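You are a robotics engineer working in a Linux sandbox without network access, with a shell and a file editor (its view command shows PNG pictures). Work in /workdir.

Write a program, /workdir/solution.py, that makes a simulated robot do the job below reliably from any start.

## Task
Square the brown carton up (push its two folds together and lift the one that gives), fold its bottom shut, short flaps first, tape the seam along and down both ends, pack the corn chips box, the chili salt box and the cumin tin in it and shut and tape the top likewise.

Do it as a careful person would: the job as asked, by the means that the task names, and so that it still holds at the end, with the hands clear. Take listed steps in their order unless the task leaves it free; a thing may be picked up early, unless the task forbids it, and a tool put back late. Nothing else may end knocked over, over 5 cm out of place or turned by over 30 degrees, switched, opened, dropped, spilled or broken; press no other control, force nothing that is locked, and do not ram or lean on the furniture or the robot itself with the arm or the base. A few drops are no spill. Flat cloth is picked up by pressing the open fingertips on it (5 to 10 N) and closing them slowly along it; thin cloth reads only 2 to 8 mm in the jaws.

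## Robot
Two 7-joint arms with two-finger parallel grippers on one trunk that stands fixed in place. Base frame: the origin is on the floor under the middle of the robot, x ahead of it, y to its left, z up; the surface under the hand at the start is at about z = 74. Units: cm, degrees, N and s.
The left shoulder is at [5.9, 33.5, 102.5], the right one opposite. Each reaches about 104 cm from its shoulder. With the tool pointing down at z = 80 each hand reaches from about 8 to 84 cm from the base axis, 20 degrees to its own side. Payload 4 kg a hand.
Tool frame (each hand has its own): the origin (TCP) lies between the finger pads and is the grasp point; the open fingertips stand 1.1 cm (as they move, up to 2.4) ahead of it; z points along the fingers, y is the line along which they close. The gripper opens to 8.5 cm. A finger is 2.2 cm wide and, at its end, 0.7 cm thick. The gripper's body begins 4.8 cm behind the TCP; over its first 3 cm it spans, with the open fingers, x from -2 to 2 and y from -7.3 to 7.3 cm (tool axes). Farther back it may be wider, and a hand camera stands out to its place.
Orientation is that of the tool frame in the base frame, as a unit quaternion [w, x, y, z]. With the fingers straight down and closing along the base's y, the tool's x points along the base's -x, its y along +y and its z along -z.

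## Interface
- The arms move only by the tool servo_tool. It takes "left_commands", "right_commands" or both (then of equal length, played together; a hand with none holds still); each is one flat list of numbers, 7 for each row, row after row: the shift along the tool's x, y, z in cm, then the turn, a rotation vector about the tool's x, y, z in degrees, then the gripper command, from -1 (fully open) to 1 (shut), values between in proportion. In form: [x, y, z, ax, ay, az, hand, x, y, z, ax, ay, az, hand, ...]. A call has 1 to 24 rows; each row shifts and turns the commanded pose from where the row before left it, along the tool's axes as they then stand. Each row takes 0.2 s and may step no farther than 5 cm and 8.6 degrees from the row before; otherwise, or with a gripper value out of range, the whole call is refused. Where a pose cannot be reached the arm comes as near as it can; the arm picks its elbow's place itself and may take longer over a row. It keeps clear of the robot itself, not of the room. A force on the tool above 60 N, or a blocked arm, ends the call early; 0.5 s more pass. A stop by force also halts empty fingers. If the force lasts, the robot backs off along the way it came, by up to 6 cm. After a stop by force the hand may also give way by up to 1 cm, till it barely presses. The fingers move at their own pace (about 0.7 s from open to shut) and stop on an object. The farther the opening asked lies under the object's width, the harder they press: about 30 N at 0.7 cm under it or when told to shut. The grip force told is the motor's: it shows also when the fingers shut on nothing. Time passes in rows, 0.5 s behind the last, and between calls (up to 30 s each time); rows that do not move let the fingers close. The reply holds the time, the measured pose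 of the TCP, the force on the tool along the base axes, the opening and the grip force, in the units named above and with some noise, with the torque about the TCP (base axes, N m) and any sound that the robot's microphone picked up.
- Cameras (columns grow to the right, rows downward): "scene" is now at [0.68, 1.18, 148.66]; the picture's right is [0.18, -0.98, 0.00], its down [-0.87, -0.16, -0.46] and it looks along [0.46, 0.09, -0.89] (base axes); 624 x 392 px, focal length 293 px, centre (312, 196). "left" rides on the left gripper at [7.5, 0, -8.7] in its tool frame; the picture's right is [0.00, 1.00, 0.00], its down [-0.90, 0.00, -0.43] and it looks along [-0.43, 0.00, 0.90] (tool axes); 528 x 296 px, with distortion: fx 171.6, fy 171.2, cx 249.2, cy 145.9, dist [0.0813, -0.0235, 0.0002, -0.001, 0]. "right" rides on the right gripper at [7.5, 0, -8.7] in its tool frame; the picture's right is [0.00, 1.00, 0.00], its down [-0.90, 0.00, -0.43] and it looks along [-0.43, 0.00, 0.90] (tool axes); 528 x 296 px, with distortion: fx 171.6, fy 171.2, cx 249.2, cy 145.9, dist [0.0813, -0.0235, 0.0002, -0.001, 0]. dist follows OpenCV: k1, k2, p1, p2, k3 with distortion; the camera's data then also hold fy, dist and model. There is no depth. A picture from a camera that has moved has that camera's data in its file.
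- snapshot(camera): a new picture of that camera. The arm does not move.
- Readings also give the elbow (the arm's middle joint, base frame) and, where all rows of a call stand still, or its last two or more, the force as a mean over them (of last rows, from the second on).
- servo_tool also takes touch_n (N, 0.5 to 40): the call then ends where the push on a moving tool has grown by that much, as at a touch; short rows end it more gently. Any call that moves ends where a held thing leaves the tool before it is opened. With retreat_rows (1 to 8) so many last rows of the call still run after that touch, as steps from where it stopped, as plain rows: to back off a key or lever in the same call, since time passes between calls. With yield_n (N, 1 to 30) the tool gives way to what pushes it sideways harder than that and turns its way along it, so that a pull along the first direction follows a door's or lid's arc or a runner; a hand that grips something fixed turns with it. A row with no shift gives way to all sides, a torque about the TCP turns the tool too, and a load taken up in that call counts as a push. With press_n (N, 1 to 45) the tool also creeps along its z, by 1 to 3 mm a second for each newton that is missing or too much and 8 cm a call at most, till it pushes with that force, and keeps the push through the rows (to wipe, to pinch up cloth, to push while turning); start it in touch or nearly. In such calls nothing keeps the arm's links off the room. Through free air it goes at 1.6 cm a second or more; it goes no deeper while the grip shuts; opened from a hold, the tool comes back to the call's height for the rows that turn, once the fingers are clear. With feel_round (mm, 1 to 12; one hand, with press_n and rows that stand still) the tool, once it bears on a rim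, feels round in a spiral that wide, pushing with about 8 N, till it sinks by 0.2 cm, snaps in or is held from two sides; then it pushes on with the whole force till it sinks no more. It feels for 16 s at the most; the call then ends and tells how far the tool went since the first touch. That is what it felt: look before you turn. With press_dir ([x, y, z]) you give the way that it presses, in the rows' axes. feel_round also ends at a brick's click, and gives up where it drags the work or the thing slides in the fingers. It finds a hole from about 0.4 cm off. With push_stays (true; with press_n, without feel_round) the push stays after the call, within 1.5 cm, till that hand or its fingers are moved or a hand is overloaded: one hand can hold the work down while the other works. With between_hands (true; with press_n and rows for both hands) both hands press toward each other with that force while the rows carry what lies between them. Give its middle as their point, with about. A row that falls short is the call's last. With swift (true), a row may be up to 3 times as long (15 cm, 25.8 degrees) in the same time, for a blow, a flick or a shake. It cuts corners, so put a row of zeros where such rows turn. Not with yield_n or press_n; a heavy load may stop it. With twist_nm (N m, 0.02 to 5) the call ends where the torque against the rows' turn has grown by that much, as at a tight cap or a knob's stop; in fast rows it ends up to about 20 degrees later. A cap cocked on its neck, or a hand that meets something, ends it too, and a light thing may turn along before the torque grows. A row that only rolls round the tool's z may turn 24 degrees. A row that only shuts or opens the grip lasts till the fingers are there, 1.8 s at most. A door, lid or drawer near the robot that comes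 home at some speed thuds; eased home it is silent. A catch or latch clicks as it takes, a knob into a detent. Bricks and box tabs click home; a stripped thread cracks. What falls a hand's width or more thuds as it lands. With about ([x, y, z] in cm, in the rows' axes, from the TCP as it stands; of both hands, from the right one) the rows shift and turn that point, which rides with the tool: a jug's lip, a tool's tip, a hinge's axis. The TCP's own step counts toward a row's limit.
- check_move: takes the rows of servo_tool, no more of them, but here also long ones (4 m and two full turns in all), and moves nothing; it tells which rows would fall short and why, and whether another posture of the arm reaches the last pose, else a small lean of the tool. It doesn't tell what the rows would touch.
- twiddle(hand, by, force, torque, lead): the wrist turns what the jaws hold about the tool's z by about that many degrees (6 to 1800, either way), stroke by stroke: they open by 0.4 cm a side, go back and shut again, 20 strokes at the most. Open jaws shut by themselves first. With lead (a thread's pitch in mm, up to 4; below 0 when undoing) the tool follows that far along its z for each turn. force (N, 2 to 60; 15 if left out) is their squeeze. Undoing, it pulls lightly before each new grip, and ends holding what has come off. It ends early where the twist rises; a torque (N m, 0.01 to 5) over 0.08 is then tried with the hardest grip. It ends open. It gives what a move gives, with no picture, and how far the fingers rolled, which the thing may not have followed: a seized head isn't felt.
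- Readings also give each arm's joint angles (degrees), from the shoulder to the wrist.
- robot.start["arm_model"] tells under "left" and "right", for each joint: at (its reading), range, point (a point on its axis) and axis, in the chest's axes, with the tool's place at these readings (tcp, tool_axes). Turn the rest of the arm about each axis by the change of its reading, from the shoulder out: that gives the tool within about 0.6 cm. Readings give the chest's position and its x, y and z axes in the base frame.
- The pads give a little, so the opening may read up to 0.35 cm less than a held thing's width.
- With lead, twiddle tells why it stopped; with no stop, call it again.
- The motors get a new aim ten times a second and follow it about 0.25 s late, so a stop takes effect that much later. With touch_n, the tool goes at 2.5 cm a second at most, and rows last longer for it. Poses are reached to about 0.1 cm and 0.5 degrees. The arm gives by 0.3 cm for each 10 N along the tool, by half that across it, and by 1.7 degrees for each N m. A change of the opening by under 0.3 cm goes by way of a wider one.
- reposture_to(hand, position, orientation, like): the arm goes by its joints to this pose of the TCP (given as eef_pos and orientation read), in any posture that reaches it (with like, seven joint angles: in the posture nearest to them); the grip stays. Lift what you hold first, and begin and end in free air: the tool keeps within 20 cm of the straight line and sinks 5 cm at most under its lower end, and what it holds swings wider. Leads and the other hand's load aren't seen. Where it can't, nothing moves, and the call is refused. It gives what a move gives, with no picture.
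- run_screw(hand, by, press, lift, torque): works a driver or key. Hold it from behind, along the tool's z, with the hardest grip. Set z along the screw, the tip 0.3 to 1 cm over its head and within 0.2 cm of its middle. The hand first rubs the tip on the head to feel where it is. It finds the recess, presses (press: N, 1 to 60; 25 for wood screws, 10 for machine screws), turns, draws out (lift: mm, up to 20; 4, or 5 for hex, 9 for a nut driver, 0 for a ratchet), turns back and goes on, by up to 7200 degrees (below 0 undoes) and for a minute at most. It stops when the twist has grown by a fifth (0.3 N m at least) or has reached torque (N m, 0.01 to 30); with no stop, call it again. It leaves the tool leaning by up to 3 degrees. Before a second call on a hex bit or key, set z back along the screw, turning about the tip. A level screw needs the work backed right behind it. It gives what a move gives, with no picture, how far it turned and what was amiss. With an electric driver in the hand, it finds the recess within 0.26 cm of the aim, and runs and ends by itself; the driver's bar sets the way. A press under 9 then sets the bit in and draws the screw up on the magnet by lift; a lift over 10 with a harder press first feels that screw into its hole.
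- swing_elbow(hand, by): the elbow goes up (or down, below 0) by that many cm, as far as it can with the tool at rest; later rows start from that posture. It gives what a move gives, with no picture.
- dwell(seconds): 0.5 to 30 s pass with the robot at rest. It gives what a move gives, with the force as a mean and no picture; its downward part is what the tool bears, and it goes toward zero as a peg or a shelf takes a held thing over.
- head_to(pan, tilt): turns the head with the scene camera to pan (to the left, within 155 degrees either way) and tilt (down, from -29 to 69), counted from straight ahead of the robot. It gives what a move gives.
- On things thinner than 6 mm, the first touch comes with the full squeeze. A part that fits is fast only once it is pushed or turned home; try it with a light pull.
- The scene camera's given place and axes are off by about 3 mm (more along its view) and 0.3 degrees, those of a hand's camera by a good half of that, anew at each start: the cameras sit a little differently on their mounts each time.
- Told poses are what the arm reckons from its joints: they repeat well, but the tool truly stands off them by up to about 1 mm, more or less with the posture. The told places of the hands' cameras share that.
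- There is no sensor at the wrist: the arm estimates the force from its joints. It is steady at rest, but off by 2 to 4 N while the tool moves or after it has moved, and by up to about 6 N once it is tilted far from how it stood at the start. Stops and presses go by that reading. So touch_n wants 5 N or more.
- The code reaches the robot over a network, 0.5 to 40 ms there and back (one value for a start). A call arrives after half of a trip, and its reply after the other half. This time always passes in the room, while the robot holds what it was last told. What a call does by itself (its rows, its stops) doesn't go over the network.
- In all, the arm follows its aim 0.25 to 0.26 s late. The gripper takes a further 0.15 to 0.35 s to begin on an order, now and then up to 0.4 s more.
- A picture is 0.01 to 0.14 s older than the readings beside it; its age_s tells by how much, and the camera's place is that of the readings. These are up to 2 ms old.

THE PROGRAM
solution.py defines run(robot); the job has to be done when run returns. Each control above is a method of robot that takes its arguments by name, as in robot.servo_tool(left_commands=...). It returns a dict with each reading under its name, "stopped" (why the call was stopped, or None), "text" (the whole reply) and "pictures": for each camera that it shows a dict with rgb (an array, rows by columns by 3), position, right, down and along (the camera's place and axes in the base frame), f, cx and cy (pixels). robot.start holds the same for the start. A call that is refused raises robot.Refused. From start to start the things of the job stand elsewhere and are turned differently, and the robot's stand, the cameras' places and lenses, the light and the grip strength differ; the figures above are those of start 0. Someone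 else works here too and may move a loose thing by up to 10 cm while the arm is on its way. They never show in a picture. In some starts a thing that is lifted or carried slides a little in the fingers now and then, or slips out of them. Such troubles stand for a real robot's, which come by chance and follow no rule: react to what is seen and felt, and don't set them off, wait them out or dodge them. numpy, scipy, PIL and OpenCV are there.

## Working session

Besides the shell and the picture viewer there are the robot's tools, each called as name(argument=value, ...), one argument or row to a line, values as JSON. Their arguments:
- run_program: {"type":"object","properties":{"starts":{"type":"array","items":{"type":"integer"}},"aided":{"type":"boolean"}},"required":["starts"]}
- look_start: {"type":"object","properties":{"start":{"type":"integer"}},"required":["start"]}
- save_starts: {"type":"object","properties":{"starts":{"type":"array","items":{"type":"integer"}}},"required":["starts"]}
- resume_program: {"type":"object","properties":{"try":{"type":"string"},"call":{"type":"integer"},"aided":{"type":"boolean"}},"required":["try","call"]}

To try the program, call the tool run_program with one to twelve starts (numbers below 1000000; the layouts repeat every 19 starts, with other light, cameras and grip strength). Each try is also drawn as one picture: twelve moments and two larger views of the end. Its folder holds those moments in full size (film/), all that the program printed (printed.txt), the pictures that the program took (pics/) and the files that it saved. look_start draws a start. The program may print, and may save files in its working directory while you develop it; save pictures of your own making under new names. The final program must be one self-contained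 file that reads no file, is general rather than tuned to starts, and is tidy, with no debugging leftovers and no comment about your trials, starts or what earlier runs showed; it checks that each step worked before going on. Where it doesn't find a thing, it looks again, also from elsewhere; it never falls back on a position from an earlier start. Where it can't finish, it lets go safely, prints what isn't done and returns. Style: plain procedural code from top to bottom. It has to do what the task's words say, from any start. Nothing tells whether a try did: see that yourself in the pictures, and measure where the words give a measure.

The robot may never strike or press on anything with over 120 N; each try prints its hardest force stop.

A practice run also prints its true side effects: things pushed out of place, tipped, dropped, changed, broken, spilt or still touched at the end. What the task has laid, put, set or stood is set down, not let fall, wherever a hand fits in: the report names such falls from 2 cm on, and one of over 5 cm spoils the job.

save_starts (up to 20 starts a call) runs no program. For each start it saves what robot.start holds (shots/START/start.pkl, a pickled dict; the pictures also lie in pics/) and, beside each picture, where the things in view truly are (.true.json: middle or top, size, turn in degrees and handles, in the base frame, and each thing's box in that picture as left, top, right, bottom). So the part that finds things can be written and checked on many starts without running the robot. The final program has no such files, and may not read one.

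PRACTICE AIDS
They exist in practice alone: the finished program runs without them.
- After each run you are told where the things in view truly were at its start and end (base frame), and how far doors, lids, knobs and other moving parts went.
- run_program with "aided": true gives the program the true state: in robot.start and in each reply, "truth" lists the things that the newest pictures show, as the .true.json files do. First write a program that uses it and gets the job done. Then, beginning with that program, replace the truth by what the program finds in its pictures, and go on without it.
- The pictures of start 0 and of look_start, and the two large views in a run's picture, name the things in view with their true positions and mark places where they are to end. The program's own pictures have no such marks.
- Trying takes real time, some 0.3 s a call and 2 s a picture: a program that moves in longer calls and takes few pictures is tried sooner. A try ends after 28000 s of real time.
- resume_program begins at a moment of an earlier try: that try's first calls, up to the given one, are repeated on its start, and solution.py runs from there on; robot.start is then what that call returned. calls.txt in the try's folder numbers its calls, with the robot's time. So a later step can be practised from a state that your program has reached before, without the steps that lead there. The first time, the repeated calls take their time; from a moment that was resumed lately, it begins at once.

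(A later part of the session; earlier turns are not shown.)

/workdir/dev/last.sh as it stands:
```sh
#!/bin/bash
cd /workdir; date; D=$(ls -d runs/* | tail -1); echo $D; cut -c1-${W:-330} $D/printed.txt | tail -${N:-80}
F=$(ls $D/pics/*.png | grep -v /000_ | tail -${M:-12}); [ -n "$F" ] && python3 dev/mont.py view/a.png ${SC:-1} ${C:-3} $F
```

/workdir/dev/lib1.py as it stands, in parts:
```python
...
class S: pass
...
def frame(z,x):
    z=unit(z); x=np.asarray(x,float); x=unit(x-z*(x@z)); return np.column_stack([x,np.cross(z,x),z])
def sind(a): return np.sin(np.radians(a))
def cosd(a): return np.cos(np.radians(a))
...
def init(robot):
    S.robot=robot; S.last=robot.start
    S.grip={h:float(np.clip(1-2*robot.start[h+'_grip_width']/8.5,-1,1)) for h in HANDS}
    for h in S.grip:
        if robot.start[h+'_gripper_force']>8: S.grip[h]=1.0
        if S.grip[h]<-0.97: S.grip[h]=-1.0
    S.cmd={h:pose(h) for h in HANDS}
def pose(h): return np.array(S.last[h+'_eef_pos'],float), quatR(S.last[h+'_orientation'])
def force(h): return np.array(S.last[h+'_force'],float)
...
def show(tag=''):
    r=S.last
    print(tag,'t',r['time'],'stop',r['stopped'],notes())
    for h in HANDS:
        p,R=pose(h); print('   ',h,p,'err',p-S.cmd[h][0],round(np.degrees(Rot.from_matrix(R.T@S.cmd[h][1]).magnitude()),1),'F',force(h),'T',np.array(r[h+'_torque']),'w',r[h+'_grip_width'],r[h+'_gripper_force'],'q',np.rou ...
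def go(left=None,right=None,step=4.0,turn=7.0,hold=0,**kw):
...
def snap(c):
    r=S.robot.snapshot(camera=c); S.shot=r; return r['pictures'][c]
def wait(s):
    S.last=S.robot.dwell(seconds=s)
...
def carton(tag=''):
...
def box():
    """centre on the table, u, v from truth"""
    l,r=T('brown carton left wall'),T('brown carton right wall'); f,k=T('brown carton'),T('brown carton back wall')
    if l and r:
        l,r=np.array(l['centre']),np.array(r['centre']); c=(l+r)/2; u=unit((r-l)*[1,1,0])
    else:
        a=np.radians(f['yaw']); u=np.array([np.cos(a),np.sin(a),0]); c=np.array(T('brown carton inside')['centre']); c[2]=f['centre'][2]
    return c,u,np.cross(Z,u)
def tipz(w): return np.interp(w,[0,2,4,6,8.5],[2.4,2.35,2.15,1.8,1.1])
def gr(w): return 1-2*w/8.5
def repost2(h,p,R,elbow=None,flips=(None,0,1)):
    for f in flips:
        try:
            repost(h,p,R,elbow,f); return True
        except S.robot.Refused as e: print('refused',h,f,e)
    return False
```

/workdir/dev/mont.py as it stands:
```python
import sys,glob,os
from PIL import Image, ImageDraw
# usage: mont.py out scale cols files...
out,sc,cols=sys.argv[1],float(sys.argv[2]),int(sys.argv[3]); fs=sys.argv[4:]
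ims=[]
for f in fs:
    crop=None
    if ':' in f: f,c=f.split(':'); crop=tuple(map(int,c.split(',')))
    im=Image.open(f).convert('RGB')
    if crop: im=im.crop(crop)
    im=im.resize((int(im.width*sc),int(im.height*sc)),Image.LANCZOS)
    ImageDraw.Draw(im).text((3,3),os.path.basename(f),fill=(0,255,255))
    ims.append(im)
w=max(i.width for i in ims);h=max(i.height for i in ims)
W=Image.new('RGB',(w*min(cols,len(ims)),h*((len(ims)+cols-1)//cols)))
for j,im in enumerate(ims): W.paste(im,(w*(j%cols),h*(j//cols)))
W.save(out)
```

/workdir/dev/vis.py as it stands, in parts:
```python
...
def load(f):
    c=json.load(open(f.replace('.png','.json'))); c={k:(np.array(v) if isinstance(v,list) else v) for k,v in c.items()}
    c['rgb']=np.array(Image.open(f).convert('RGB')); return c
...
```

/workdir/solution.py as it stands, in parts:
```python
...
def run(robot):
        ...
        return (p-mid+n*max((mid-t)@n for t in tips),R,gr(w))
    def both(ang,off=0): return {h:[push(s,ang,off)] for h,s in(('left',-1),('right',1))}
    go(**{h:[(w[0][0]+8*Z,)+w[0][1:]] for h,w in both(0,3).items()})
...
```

resume_program(
  try="024_start0",
  call=62,
  aided=true,
)

```text
start 0: the program ran to its end; ended at 168 s after 29 calls; force stops 0; side effects: none; picture: runs/025_start0/film.png
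truly, at the start (base frame, cm): brown carton middle [39.3, -9.0, 74.2], turned -102.0 degrees; corn chips box middle [27.6, 12.2, 76.0], turned -76.0 degrees; brown carton inside top [35.0, -8.1, 81.8], turned -102.0 degrees; chili salt box middle [40.7, 17.2, 75.8], turned 5.0 degrees; cumin tin middle [50.2, 10.6, 75.9], turned -141.0 degrees; brown carton back top flap middle [44.9, -25.5, 75.1], turned to 0.0 degrees (shut 90.0, open 0.0); brown carton back wall middle [36.2, -23.7, 75.1], turned to 178.0 degrees (shut 90.0, open 0.0); brown carton front top flap middle [48.0, -10.9, 74.2], turned to 0.0 degrees (shut 90.0, open 0.0); brown carton left top flap middle [48.4, -7.4, 74.8], turned to 0.0 degrees (shut 90.0, open 0.0); brown carton left wall middle [40.1, -5.6, 74.8], turned to 2.0 degrees (shut 90.0, open 0.0); brown carton back bottom flap middle [27.5, -21.8, 75.1], turned to 0.0 degrees (shut 90.0, open 0.0); brown carton front bottom flap middle [30.7, -7.2, 74.2], turned to 0.0 degrees (shut 90.0, open 0.0); red tape gun middle [47.4, -52.3, 76.9], turned 25.0 degrees; carton leaflet middle [75.8, -6.7, 87.3], turned -99.0 degrees; brown carton left bottom flap middle [31.8, -3.8, 74.8], turned to 0.0 degrees (shut 90.0, open 0.0)
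truly, at the end (base frame, cm): brown carton middle [34.3, -19.3, 86.6], turned -101.0 degrees; corn chips box middle [27.6, 12.2, 76.0], turned -76.0 degrees; brown carton inside top [41.9, -20.8, 91.1], turned -101.0 degrees; chili salt box middle [40.7, 17.2, 75.8], turned 5.0 degrees; cumin tin middle [50.2, 10.6, 75.9], turned -141.0 degrees; brown carton left bottom flap middle [43.3, -13.6, 92.2], turned to 77.3 degrees (shut 90.0, open 0.0); brown carton right bottom flap middle [40.4, -28.2, 92.1], turned to 77.9 degrees (shut 90.0, open 0.0); brown carton front bottom flap middle [34.3, -19.3, 95.5], turned to 0.2 degrees (shut 90.0, open 0.0); brown carton back bottom flap middle [49.4, -22.5, 95.5], turned to 0.0 degrees (shut 90.0, open 0.0); brown carton left wall middle [44.1, -9.9, 86.6], turned to 89.6 degrees (shut 90.0, open 0.0); brown carton right wall middle [39.6, -31.8, 86.6], turned to 89.6 degrees (shut 90.0, open 0.0); brown carton back wall middle [49.4, -22.5, 86.6], turned to 90.4 degrees (shut 90.0, open 0.0); brown carton left top flap middle [44.1, -9.9, 78.2], turned to 0.0 degrees (shut 90.0, open 0.0); brown carton right top flap middle [39.6, -31.8, 78.2], turned to -0.0 degrees (shut 90.0, open 0.0); brown carton front top flap middle [34.4, -19.3, 77.8], turned to 0.7 degrees (shut 90.0, open 0.0); brown carton back top flap middle [49.4, -22.5, 77.8], turned to 0.1 degrees (shut 90.0, open 0.0)
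truly, parts that move: brown carton back top flap turns from 90 (shut) to 0 (open) degrees: 0 at the start, -0.2 to 0.2 on the way, 0.1 at the end; brown carton back wall turns from 90 (shut) to 0 (open) degrees: 178 at the start, 90.1 to 178 on the way, 90.4 at the end; brown carton front top flap turns from 90 (shut) to 0 (open) degrees: 0 at the start, 0 to 0.9 on the way, 0.7 at the end; brown carton left top flap turns from 90 (shut) to 0 (open) degrees: 0 at the start, 0 to 0 on the way, 0 at the end; brown carton left wall turns from 90 (shut) to 0 (open) degrees: 2 at the start, 2 to 89.9 on the way, 89.6 at the end; brown carton back bottom flap turns from 90 (shut) to 0 (open) degrees: 0 at the start, 0 to 0 on the way, 0 at the end; brown carton front bottom flap turns from 90 (shut) to 0 (open) degrees: 0 at the start, 0 to 0.2 on the way, 0.2 at the end; brown carton left bottom flap turns from 90 (shut) to 0 (open) degrees: 0 at the start, 0 to 128.1 on the way, 77.3 at the end
ilt 90 | bF0 bK0 bL29 bR29 tF0 tK0 tL0 tR-0 wK90 wL90 wR90 | FL [-0.3  4.5 -0.8] FR [ 1.  -6.1 -0.5]
45 t135.2 c [34.3, -19.4, 86.6] yaw -102.0 tilt 90 | bF0 bK0 bL45 bR45 tF0 tK0 tL0 tR-0 wK90 wL90 wR90 | FL [1.  3.4 1. ] FR [ 0.5 -3.   0.2]
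60 t136.2 c [34.3, -19.4, 86.6] yaw -102.0 tilt 90 | bF0 bK0 bL60 bR60 tF0 tK0 tL0 tR-0 wK90 wL90 wR90 | FL [-1.   3.6  1.2] FR [ 2.8 -3.2  1.1]
75 t137.1 c [34.3, -19.4, 86.6] yaw -102.0 tilt 90 | bF0 bK0 bL75 bR75 tF0 tK0 tL0 tR-0 wK90 wL90 wR90 | FL [-0.7  2.   1.5] FR [ 2.7 -0.8  1.5]
90 t138.1 c [34.3, -19.4, 86.6] yaw -102.0 tilt 90 | bF0 bK0 bL90 bR90 tF1 tK-0 tL0 tR-0 wK90 wL90 wR90 | FL [1.6 1.9 3.9] FR [ 1.3 -1.9  3.9]
105 t139.0 c [34.3, -19.4, 86.6] yaw -102.0 tilt 90 | bF0 bK0 bL104 bR106 tF1 tK-0 tL0 tR-0 wK90 wL90 wR90 | FL [-0.6  0.5  3.8] FR [ 2.5 -0.1  4.9]
120 t139.9 c [34.3, -19.4, 86.6] yaw -102.0 tilt 90 | bF0 bK0 bL120 bR120 tF1 tK-0 tL0 tR-0 wK90 wL90 wR90 | FL [0.  0.4 3.9] FR [2.6 1.5 1.8]
128 t140.7 c [34.3, -19.4, 86.6] yaw -102.0 tilt 90 | bF0 bK0 bL128 bR129 tF1 tK-0 tL0 tR-0 wK90 wL90 wR90 | FL [-2.3  0.2  2.8] FR [1.7 2.  3.5]
held t161.2 c [34.3, -19.4, 86.6] yaw -102.0 tilt 90 | bF0 bK0 bL128 bR129 tF1 tK-0 tL0 tR-0 wK90 wL90 wR90 | FL [-2.1  0.6  2.5] FR [1.7 2.1 2.4]
120 t162.2 c [34.3, -19.4, 86.6] yaw -102.0 tilt 90 | bF0 bK0 bL121 bR121 tF1 tK0 tL0 tR-0 wK90 wL90 wR90 | FL [-1.6 -0.9  1. ] FR [3.2 1.1 1.2]
105 t163.1 c [34.3, -19.3, 86.6] yaw -101.0 tilt 90 | bF0 bK0 bL107 bR107 tF1 tK0 tL0 tR-0 wK90 wL90 wR90 | FL [ 0.5 -0.3 -0.3] FR [-1.   1.9 -0.6]
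90 t164.1 c [34.3, -19.3, 86.6] yaw -101.0 tilt 90 | bF0 bK0 bL92 bR91 tF1 tK0 tL0 tR-0 wK90 wL90 wR90 | FL [ 0.1 -0.7 -1.3] FR [-0.4  1.6 -1.4]
75 t165.0 c [34.3, -19.3, 86.6] yaw -101.0 tilt 90 | bF0 bK0 bL77 bR78 tF1 tK0 tL0 tR-0 wK90 wL90 wR90 | FL [-1.7  0.2 -1.4] FR [ 1.9 -0.4 -1.2]
60 t166.1 c [34.3, -19.3, 86.6] yaw -101.0 tilt 90 | bF0 bK0 bL77 bR78 tF1 tK0 tL0 tR-0 wK90 wL90 wR90 | FL [-0.8 -0.5 -0.6] FR [ 3.5  0.4 -2. ]
off t167.5 c [34.3, -19.3, 86.6] yaw -101.0 tilt 90 | bF0 bK0 bL77 bR78 tF1 tK0 tL0 tR-0 wK90 wL90 wR90 | FL [ 0.1 -0.2 -0.9] FR [ 0.3  2.  -0.8]
 t 167.5 stop None []
    left [ 43.51 -12.28 108.51] err [-0.04  0.11 -0.05] 0.3 F [ 0.1 -0.2 -0.9] T [-0.1  -0.04 -0.02] w 4.99 0.0 q [  25   42  -52   52   24   88 -142] el [ 31.  22. 134.]
    right [ 40.09 -29.45 108.65] err [ 0.   -0.   -0.04] 0.2 F [ 0.3  2.  -0.8] T [-0.16  0.18  0.17] w 4.99 0.1 q [ -69   29  -98   96   20   80 -131] el [ 12. -52. 140.]
```

```bash
cd /workdir; N=0 dev/last.sh
```

```text
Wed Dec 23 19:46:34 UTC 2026
runs/025_start0
```

View /workdir/view/a.png

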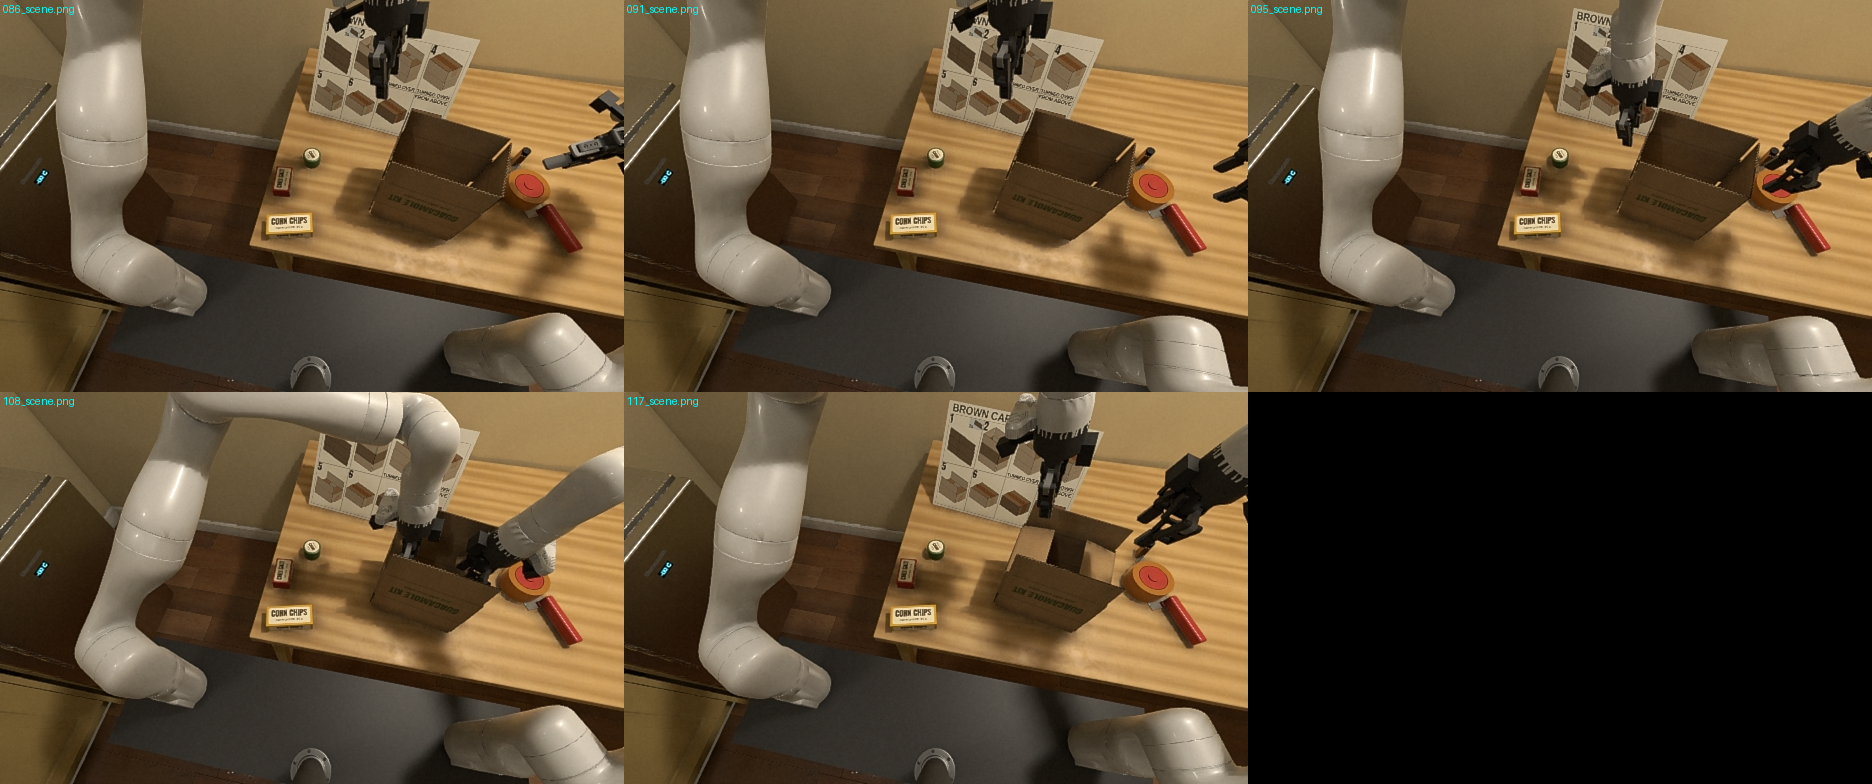

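```bash
cd /workdir; tail -2 runs/025_start0/calls.txt; cat > dev/e13.py <<'E'
def run(robot):
    init(robot); wait(.5)
    c,u,v=box(); print(c,u); c[2]=91.7
    w=8
    def push(s,ang,off=0,r=5.5,tl=18):
        R=frame(-Z*cosd(tl)-s*v*sind(tl),s*v)
        n=s*v*cosd(ang)+Z*sind(ang); d=Z*cosd(ang)-s*v*sind(ang)
        p=c+s*v*7.65+d*r+n*(.2+off)
        tips=[R@np.array([x,0,tipz(w)]) for x in(-1.1,1.1)]
        mid=R@np.array([0,0,tipz(w)])
        return (p-mid+n*max((mid-t)@n for t in tips),R,gr(w))
    def both(ang,off=0): return {h:[push(s,ang,off)] for h,s in(('left',1),('right',-1))}
    go(**{h:[(w[0][0]+10*Z,)+w[0][1:]] for h,w in both(0,3).items()}); show()
    go(**both(0,2),step=2,hold=3); carton('by'); snap('scene')
    for ang in(0,15,30,45,60,75,85,90,94,98):
        go(**both(ang),step=1); carton(f'{ang}')
        if S.last['stopped'] or force('left')[2]>10: break
    snap('scene'); wait(30); carton('held')
    for an in(90,75,60,45,30):
        go(**both(an),step=.7); carton(f'{an}')
    go(left=[(pose('left')[0]+12*Z+2*v,)],right=[(pose('right')[0]+12*Z-2*v,)]); carton('off'); snap('scene'); show()
E
cat dev/lib1.py dev/e13.py > solution.py
```

```text
90 167.5 s servo_tool
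91 167.5 s snapshot
```

resume_program(
  try="025_start0",
  call=91,
  aided=true,
)

```text
start 0: the program ran to its end; ended at 234 s after 23 calls; force stops 0; side effects: none; picture: runs/026_start0/film.png
truly, at the start (base frame, cm): brown carton middle [39.3, -9.0, 74.2], turned -102.0 degrees; corn chips box middle [27.6, 12.2, 76.0], turned -76.0 degrees; brown carton inside top [35.0, -8.1, 81.8], turned -102.0 degrees; chili salt box middle [40.7, 17.2, 75.8], turned 5.0 degrees; cumin tin middle [50.2, 10.6, 75.9], turned -141.0 degrees; brown carton back top flap middle [44.9, -25.5, 75.1], turned to 0.0 degrees (shut 90.0, open 0.0); brown carton back wall middle [36.2, -23.7, 75.1], turned to 178.0 degrees (shut 90.0, open 0.0); brown carton front top flap middle [48.0, -10.9, 74.2], turned to 0.0 degrees (shut 90.0, open 0.0); brown carton left top flap middle [48.4, -7.4, 74.8], turned to 0.0 degrees (shut 90.0, open 0.0); brown carton left wall middle [40.1, -5.6, 74.8], turned to 2.0 degrees (shut 90.0, open 0.0); brown carton back bottom flap middle [27.5, -21.8, 75.1], turned to 0.0 degrees (shut 90.0, open 0.0); brown carton front bottom flap middle [30.7, -7.2, 74.2], turned to 0.0 degrees (shut 90.0, open 0.0); red tape gun middle [47.4, -52.3, 76.9], turned 25.0 degrees; carton leaflet middle [75.8, -6.7, 87.3], turned -99.0 degrees; brown carton left bottom flap middle [31.8, -3.8, 74.8], turned to 0.0 degrees (shut 90.0, open 0.0)
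truly, at the end (base frame, cm): brown carton middle [34.4, -19.5, 86.6], turned -101.0 degrees; corn chips box middle [27.6, 12.2, 76.0], turned -76.0 degrees; brown carton inside top [41.9, -21.0, 91.1], turned -101.0 degrees; chili salt box middle [40.7, 17.2, 75.8], turned 5.0 degrees; cumin tin middle [50.2, 10.6, 75.9], turned -141.0 degrees; brown carton front bottom flap middle [34.4, -19.5, 95.5], turned to 0.2 degrees (shut 90.0, open 0.0); brown carton back bottom flap middle [49.4, -22.6, 95.5], turned to 0.0 degrees (shut 90.0, open 0.0); brown carton left bottom flap middle [43.3, -13.8, 92.1], turned to 78.8 degrees (shut 90.0, open 0.0); brown carton right bottom flap middle [40.5, -28.4, 92.2], turned to 76.8 degrees (shut 90.0, open 0.0); brown carton back wall middle [49.4, -22.6, 86.6], turned to 90.5 degrees (shut 90.0, open 0.0); brown carton left wall middle [44.1, -10.1, 86.6], turned to 89.5 degrees (shut 90.0, open 0.0); brown carton right wall middle [39.7, -32.1, 86.6], turned to 89.5 degrees (shut 90.0, open 0.0); brown carton front top flap middle [34.4, -19.5, 77.8], turned to 0.6 degrees (shut 90.0, open 0.0); brown carton back top flap middle [49.4, -22.6, 77.8], turned to 0.5 degrees (shut 90.0, open 0.0); brown carton left top flap middle [44.1, -10.1, 78.2], turned to 0.0 degrees (shut 90.0, open 0.0); brown carton right top flap middle [39.7, -32.1, 78.2], turned to -0.0 degrees (shut 90.0, open 0.0)
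truly, parts that move: brown carton back top flap turns from 90 (shut) to 0 (open) degrees: 0 at the start, 0 to 0.5 on the way, 0.5 at the end; brown carton back wall turns from 90 (shut) to 0 (open) degrees: 178 at the start, 90.4 to 178 on the way, 90.5 at the end; brown carton front top flap turns from 90 (shut) to 0 (open) degrees: 0 at the start, 0 to 0.9 on the way, 0.6 at the end; brown carton left top flap turns from 90 (shut) to 0 (open) degrees: 0 at the start, 0 to 0 on the way, 0 at the end; brown carton left wall turns from 90 (shut) to 0 (open) degrees: 2 at the start, 2 to 89.6 on the way, 89.5 at the end; brown carton back bottom flap turns from 90 (shut) to 0 (open) degrees: 0 at the start, 0 to 0 on the way, 0 at the end; brown carton front bottom flap turns from 90 (shut) to 0 (open) degrees: 0 at the start, 0 to 0.2 on the way, 0.2 at the end; brown carton left bottom flap turns from 90 (shut) to 0 (open) degrees: 0 at the start, 0 to 130.4 on the way, 78.8 at the end
3  0. ] FR [ 0.9 -1.  -0.7]
held t224.0 c [34.4, -19.5, 86.6] yaw -101.0 tilt 90 | bF0 bK0 bL79 bR77 tF1 tK0 tL0 tR-0 wK90 wL90 wR90 | FL [-1.6  0.3 -1.4] FR [ 1.6 -0.3 -2.1]
  !! ['left hand out of reach, approached as far as the arm can: row 1 (row 1: joint 4, 6 at its end (1 is at the shoulder); short by 0.6 cm and 2.0 degrees)']
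90 t224.7 c [34.4, -19.5, 86.6] yaw -101.0 tilt 90 | bF0 bK0 bL79 bR77 tF1 tK0 tL0 tR-0 wK90 wL90 wR90 | FL [-2.4  0.  -1.1] FR [ 1.2  0.6 -1.7]
  !! ['left hand out of reach, approached as far as the arm can: row 1 (row 1: joint 4, 6 at its end (1 is at the shoulder); short by 0.5 cm and 3.0 degrees)']
75 t225.4 c [34.4, -19.5, 86.6] yaw -101.0 tilt 90 | bF0 bK0 bL79 bR77 tF1 tK0 tL0 tR-0 wK90 wL90 wR90 | FL [ 0.5  0.9 -0.6] FR [ 1.4  0.5 -1.4]
  !! ['left hand out of reach, approached as far as the arm can: row 1 (row 1: joint 4, 6 at its end (1 is at the shoulder); short by 0.6 cm and 4.0 degrees)']
60 t226.2 c [34.4, -19.5, 86.6] yaw -101.0 tilt 90 | bF0 bK0 bL79 bR77 tF1 tK0 tL0 tR-0 wK90 wL90 wR90 | FL [ 0.3  2.6 -1.6] FR [ 2.5  0.  -2.5]
  !! ['left hand out of reach, approached as far as the arm can: row 1 (row 1: joint 4, 6 at its end (1 is at the shoulder); short by 0.6 cm and 4.0 degrees)']
45 t226.9 c [34.4, -19.5, 86.6] yaw -101.0 tilt 90 | bF0 bK0 bL79 bR77 tF1 tK0 tL0 tR-0 wK90 wL90 wR90 | FL [ 0.1  1.5 -1.6] FR [ 1.1  0.3 -1.6]
  !! ['left hand out of reach, approached as far as the arm can: row 1 (row 1: joint 4, 6 at its end (1 is at the shoulder); short by 0.7 cm and 3.0 degrees)']
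30 t227.6 c [34.4, -19.5, 86.6] yaw -101.0 tilt 90 | bF0 bK0 bL79 bR77 tF1 tK0 tL0 tR-0 wK90 wL90 wR90 | FL [ 0.1  1.2 -1.4] FR [ 0.7  0.1 -1. ]
  !! ['left hand out of reach, approached as far as the arm can: row 1 (row 1: joint 3, 4, 6 at its end (1 is at the shoulder); short by 1.2 cm and 2.0 degrees)']
off t234.3 c [34.4, -19.5, 86.6] yaw -101.0 tilt 90 | bF0 bK0 bL79 bR77 tF1 tK0 tL0 tR-0 wK90 wL90 wR90 | FL [ 0.   0.3 -0.7] FR [ 0.7 -0.3 -2.2]
 t 234.3 stop None ['left hand out of reach, approached as far as the arm can: row 1 (row 1: joint 3, 4, 6 at its end (1 is at the shoulder); short by 1.2 cm and 2.0 degrees)']
    left [ 45.12 -19.59  99.24] err [0. 0. 0.] 0.0 F [ 0.   0.3 -0.7] T [-0.11  0.01  0.03] w 8.0 0.1 q [ 47  69 -31   1  15 116 -60] el [ 33.   5. 118.]
    right [ 37.56 -20.43  99.07] err [0. 0. 0.] 0.0 F [ 0.7 -0.3 -2.2] T [0.07 0.23 0.12] w 8.03 0.1 q [ -86  -51  -60  121  -52   75 -150] el [  3.  -0. 128.]
```

```bash
cd /workdir; N=60 W=200 M=3 dev/last.sh | head -24
```

```text
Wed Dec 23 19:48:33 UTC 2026
runs/026_start0
[ 41.9 -21.1  86.6] [-0.2  -0.98  0.  ]
  !! ['left hand out of reach, approached as far as the arm can: row 5 (row 5: joint 4, 6 at its end (1 is at the shoulder); short by 0.6 cm and 3.0 degrees)']
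 t 171.3 stop None ['left hand out of reach, approached as far as the arm can: row 5 (row 5: joint 4, 6 at its end (1 is at the shoulder); short by 0.6 cm and 3.0 degrees)']
    left [ 47.19 -16.16 108.37] err [0. 0. 0.] 0.0 F [-0.9  0.4  0. ] T [-0.16 -0.19  0.06] w 8.0 0.0 q [ 43  60 -31   3  14 117 -99] el [ 33.   9. 124.]
    right [ 36.16 -25.34 108.56] err [0. 0. 0.] 0.0 F [ 1.2 -0.1 -0.9] T [0.1  0.16 0.02] w 8.03 0.1 q [ -50  -12  -43  108  -20   72 -125] el [ -1. -26. 144.]
  !! ['left hand out of reach, approached as far as the arm can: row 1 (row 1: joint 4, 6 at its end (1 is at the shoulder); short by 1.3 cm and 5.0 degrees)']
by t172.4 c [34.4, -19.5, 86.6] yaw -101.0 tilt 90 | bF0 bK0 bL79 bR77 tF1 tK0 tL0 tR-0 wK90 wL90 wR90 | FL [-1.2 -1.2  0.2] FR [ 0.6  0.1 -0.6]
  !! ['left hand out of reach, approached as far as the arm can: row 1 (row 1: joint 4, 6 at its end (1 is at the shoulder); short by 0.5 cm and 2.0 degrees)']
0 t173.7 c [34.4, -19.5, 86.6] yaw -101.0 tilt 90 | bF0 bK0 bL79 bR77 tF1 tK0 tL0 tR-0 wK90 wL90 wR90 | FL [-0.4  1.   0.5] FR [ 2.8 -0.5  0.2]
  !! ['left hand out of reach, approached as far as the arm can: row 1 (row 1: joint 4, 6 at its end (1 is at the shoulder); short by 0.5 cm and 2.0 degrees)']
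15 t176.5 c [34.4, -19.5, 86.6] yaw -101.0 tilt 90 | bF0 bK0 bL79 bR77 tF1 tK0 tL0 tR-0 wK90 wL90 wR90 | FL [-1.3  1.7 -1.3] FR [ 1.8 -1.1 -0.9]
  !! ['left hand out of reach, approached as far as the arm can: row 1 (row 1: joint 4, 6 at its end (1 is at the shoulder); short by 0.5 cm and 3.0 degrees)']
30 t178.0 c [34.4, -19.5, 86.6] yaw -101.0 tilt 90 | bF0 bK0 bL79 bR77 tF1 tK0 tL0 tR-0 wK90 wL90 wR90 | FL [-0.4  0.8 -0.3] FR [ 3.  -0.1 -1. ]
  !! ['left hand out of reach, approached as far as the arm can: row 1 (row 1: joint 4, 6 at its end (1 is at the shoulder); short by 0.4 cm and 2.0 degrees)']
45 t179.6 c [34.4, -19.5, 86.6] yaw -101.0 tilt 90 | bF0 bK0 bL79 bR77 tF1 tK0 tL0 tR-0 wK90 wL90 wR90 | FL [ 0.2  1.2 -1.4] FR [ 2.4  1.9 -0.9]
  !! ['left hand out of reach, approached as far as the arm can: row 2 (row 2: joint 4, 6 at its end (1 is at the shoulder); short by 0.9 cm and 4.0 degrees)']
60 t181.7 c [34.4, -19.5, 86.6] yaw -101.0 tilt 90 | bF0 bK0 bL79 bR77 tF1 tK0 tL0 tR-0 wK90 wL90 wR90 | FL [-0.2  1.8 -1.2] FR [ 2.6 -0.3 -1.6]
  !! ['left hand out of reach, approached as far as the arm can: row 2 (row 2: joint 4, 6 at its end (1 is at the shoulder); short by 0.8 cm and 3.0 degrees)']
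75 t182.9 c [34.4, -19.5, 86.6] yaw -101.0 tilt 90 | bF0 bK0 bL79 bR77 tF1 tK0 tL0 tR-0 wK90 wL90 wR90 | FL [-1.2  0.9 -0.3] FR [ 1.3 -1.1 -0.7]
  !! ['left hand out of reach, approached as far as the arm can: row 3 (row 3: joint 4, 6 at its end (1 is at the shoulder); short by 0.9 cm and 4.0 degrees)']
85 t184.4 c [34.4, -19.5, 86.6] yaw -101.0 tilt 90 | bF0 bK0 bL79 bR77 tF1 tK0 tL0 tR-0 wK90 wL90 wR90 | FL [ 0.1  0.1 -0.9] FR [2.6 2.  0.4]
  !! ['left hand out of reach, approached as far as the arm can: row 2 (row 2: joint 4, 6 at its end (1 is at the shoulder); short by 0.9 cm and 3.0 degrees)']
```

View /workdir/view/a.png

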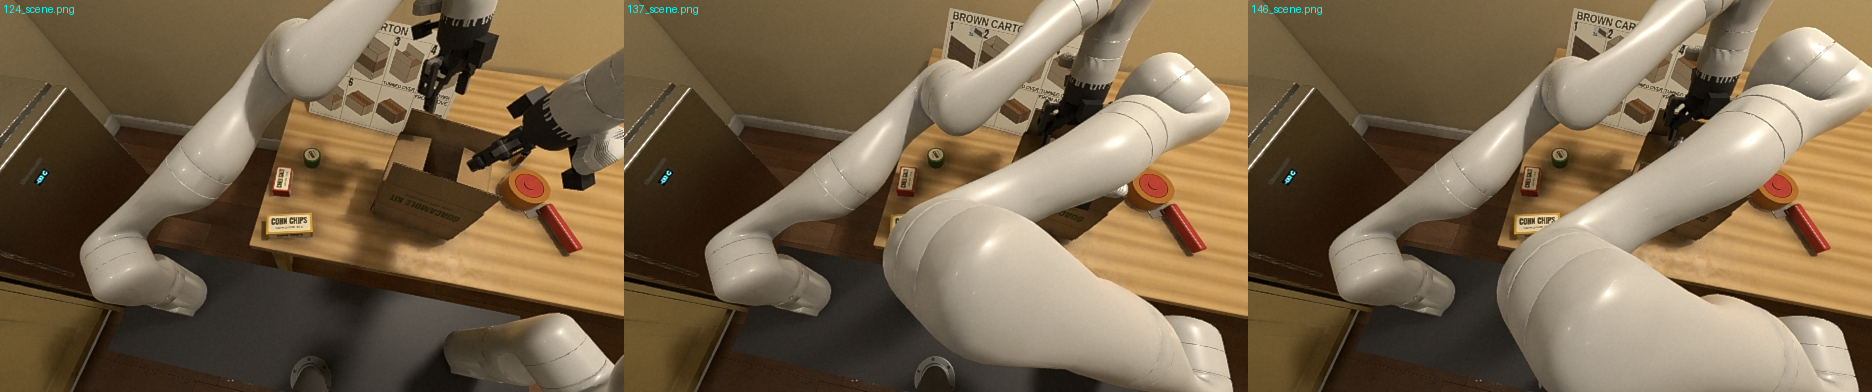

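View /workdir/view/lay.png

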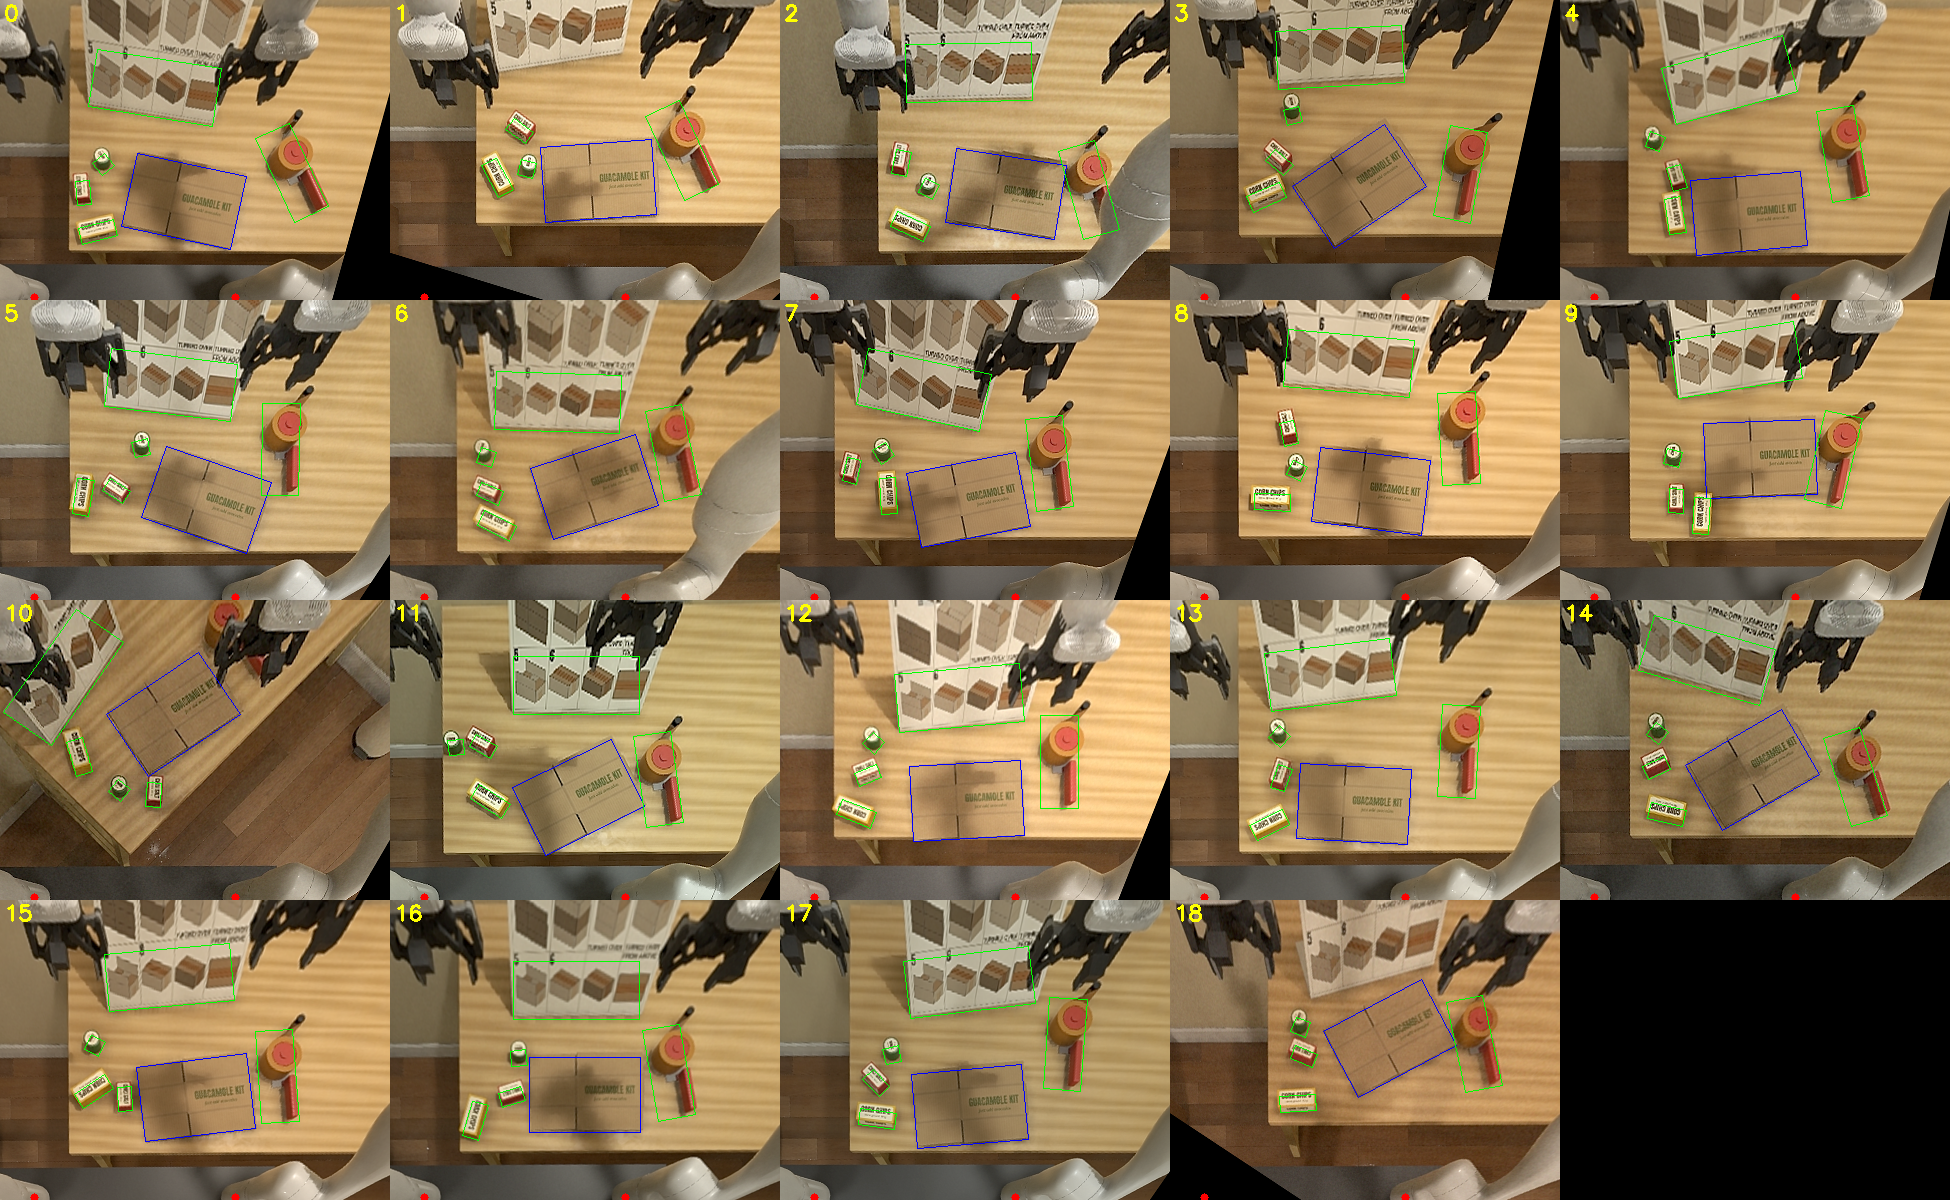

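```bash
cd /workdir; cat dev/layouts.py; python3 - <<'E'
import json
d=json.load(open('/workdir/shots/0/pics/000_scene.true.json'))
print(type(d)); 
for t in (d if isinstance(d,list) else d['things']): print(t)
E
```

```text
import json,glob,numpy as np,cv2,sys
sys.path.insert(0,'dev'); import vis
ims=[]
for s in range(19):
    th={}
    for f in glob.glob(f'shots/{s}/pics/*.true.json'):
        d=json.load(open(f))
        for t in (d if isinstance(d,list) else d['things']): th[t['name']]=t
    c=vis.load(f'shots/{s}/pics/000_scene.png')
    S=3; im=vis.ortho(c,[0,0,74],[0,-1,0],[1,0,0],(-45,85),(5,105),S)
    def px(p): return (int((-p[1]+45)*S),int((105-p[0])*S))
    def rect(c,yaw,a0,a1,b0,b1,col):
        u=np.array([np.cos(np.radians(yaw)),np.sin(np.radians(yaw))]); v=np.array([-u[1],u[0]])
        cv2.polylines(im,[np.array([px(np.array(c[:2])+a*u+b*v) for a,b in((a0,b0),(a1,b0),(a1,b1),(a0,b1))])],True,col,1)
    for n,t in th.items():
        if n=='brown carton': rect(t['centre'],t['yaw'],-11,26,-12.5,12.5,(0,0,255))
        elif 'size' in t and 'centre' in t: a,b=t['size'][:2]; rect(t['centre'],t['yaw'],-a/2,a/2,-b/2,b/2,(0,255,0))
    for y in(33.5,-33.5): cv2.circle(im,px((6,y)),4,(255,0,0),-1)
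    cv2.putText(im,str(s),(4,20),0,.7,(255,255,0),2); ims.append(im)
vis.save('view/lay.png',ims,5,0.8)
<class 'dict'>
{'name': 'brown carton', 'centre': [39.3, -9.0, 74.2], 'size': [22.0, 10.1, 0.4], 'yaw': -102.0, 'tilt': 0, 'foot_top_z': [74.0, 74.3]}
{'name': 'corn chips box', 'centre': [27.6, 12.2, 76.0], 'size': [12.0, 5.5, 4.0], 'yaw': -76.0, 'tilt': 0, 'foot_top_z': [74.0, 78.0], 'box': [266, 213, 313, 239]}
{'name': 'brown carton inside', 'top': [35.0, -8.1, 81.8], 'size': [20.8, 13.8], 'yaw': -102.0}
{'name': 'chili salt box', 'centre': [40.7, 17.2, 75.8], 'size': [8.0, 4.8, 3.6], 'yaw': 5.0, 'tilt': 0, 'foot_top_z': [74.0, 77.6], 'box': [272, 166, 294, 197]}
{'name': 'cumin tin', 'centre': [50.2, 10.6, 75.9], 'size': [5.2, 5.2, 3.8], 'yaw': -141.0, 'tilt': 0, 'foot_top_z': [74.0, 77.8], 'box': [303, 148, 321, 169]}
{'name': 'brown carton back top flap', 'centre': [44.9, -25.5, 75.1], 'handles': [[47.8, -26.2, 75.1]], 'moves': 'turns', 'axis': [0.21, 0.98, 0.0], 'pivot': [41.2, -24.7, 75.1], 'now': 0.0, 'shut_open': [90.0, 0.0], 'box': [393, 172, 473, 220]}
{'name': 'brown carton back wall', 'centre': [36.2, -23.7, 75.1], 'moves': 'turns', 'axis': [-0.98, 0.21, 0.0], 'pivot': [33.9, -34.4, 74.9], 'now': 178.0, 'shut_open': [90.0, 0.0], 'box': [381, 192, 471, 254]}
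{'name': 'brown carton front top flap', 'centre': [48.0, -10.9, 74.2], 'handles': [[50.9, -11.5, 74.2]], 'moves': 'turns', 'axis': [-0.21, -0.98, 0.0], 'pivot': [44.3, -10.1, 74.2], 'now': 0.0, 'shut_open': [90.0, 0.0], 'box': [354, 158, 399, 192]}
{'name': 'brown carton left top flap', 'centre': [48.4, -7.4, 74.8], 'handles': [[51.3, -8.0, 74.8]], 'moves': 'turns', 'axis': [0.21, 0.98, -0.03], 'pivot': [44.6, -6.6, 74.8], 'now': 0.0, 'shut_open': [90.0, 0.0], 'box': [343, 158, 398, 193]}
{'name': 'brown carton left wall', 'centre': [40.1, -5.6, 74.8], 'moves': 'turns', 'axis': [-0.98, 0.21, 0.0], 'pivot': [38.5, -12.9, 74.9], 'now': 2.0, 'shut_open': [90.0, 0.0], 'box': [330, 177, 391, 222]}
{'name': 'brown carton back bottom flap', 'centre': [27.5, -21.8, 75.1], 'handles': [[23.9, -24.7, 75.1]], 'moves': 'turns', 'axis': [-0.21, -0.98, 0.0], 'pivot': [31.2, -22.6, 75.1], 'now': 0.0, 'shut_open': [90.0, 0.0], 'box': [374, 223, 462, 281]}
{'name': 'brown carton front bottom flap', 'centre': [30.7, -7.2, 74.2], 'handles': [[28.5, -3.0, 74.2]], 'moves': 'turns', 'axis': [0.21, 0.98, 0.0], 'pivot': [34.4, -8.0, 74.2], 'now': 0.0, 'shut_open': [90.0, 0.0], 'box': [321, 224, 397, 259]}
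{'name': 'red tape gun', 'centre': [47.4, -52.3, 76.9], 'size': [30.7, 12.5, 5.8], 'yaw': 25.0, 'tilt': 0, 'foot_top_z': [74.0, 79.8], 'handles': [[39.7, -57.9, 76.9]], 'box': [499, 147, 583, 253]}
{'name': 'carton leaflet', 'centre': [75.8, -6.7, 87.3], 'size': [42.0, 19.3, 26.5], 'yaw': -99.0, 'tilt': 0, 'foot_top_z': [74.0, 100.5], 'box': [309, 8, 480, 146]}
{'name': 'brown carton left bottom flap', 'centre': [31.8, -3.8, 74.8], 'handles': [[28.4, -5.5, 74.9]], 'moves': 'turns', 'axis': [-0.21, -0.98, 0.03], 'pivot': [35.5, -4.6, 74.8], 'now': 0.0, 'shut_open': [90.0, 0.0], 'box': [321, 203, 381, 246]}
```

```bash
cd /workdir; python3 - <<'E'
s=open('/workdir/dev/e13.py').read()
s=s.replace("(('left',1),('right',-1))","(('left',-1),('right',1))")
s=s.replace("    go(**{h:[(w[0][0]+10*Z,)+w[0][1:]] for h,w in both(0,3).items()}); show()",
"""    go(left=[(pose('left')[0]-12*u,)],right=[(pose('right')[0]+8*u,)])
    b=both(0,4)
    repost2('right',b['right'][0][0]+10*Z+8*u,b['right'][0][1]); repost2('left',b['left'][0][0]+10*Z-8*u,b['left'][0][1])
    go(**{h:[(w[0][0]+8*Z,)+w[0][1:]] for h,w in both(0,3).items()}); show()""")
s=s.replace("+12*Z+2*v,)],right=[(pose('right')[0]+12*Z-2*v","+12*Z-2*v,)],right=[(pose('right')[0]+12*Z+2*v")
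open('/workdir/dev/e13.py','w').write(s)
E
cat dev/lib1.py dev/e13.py > solution.py
```

```text
(no output)
```

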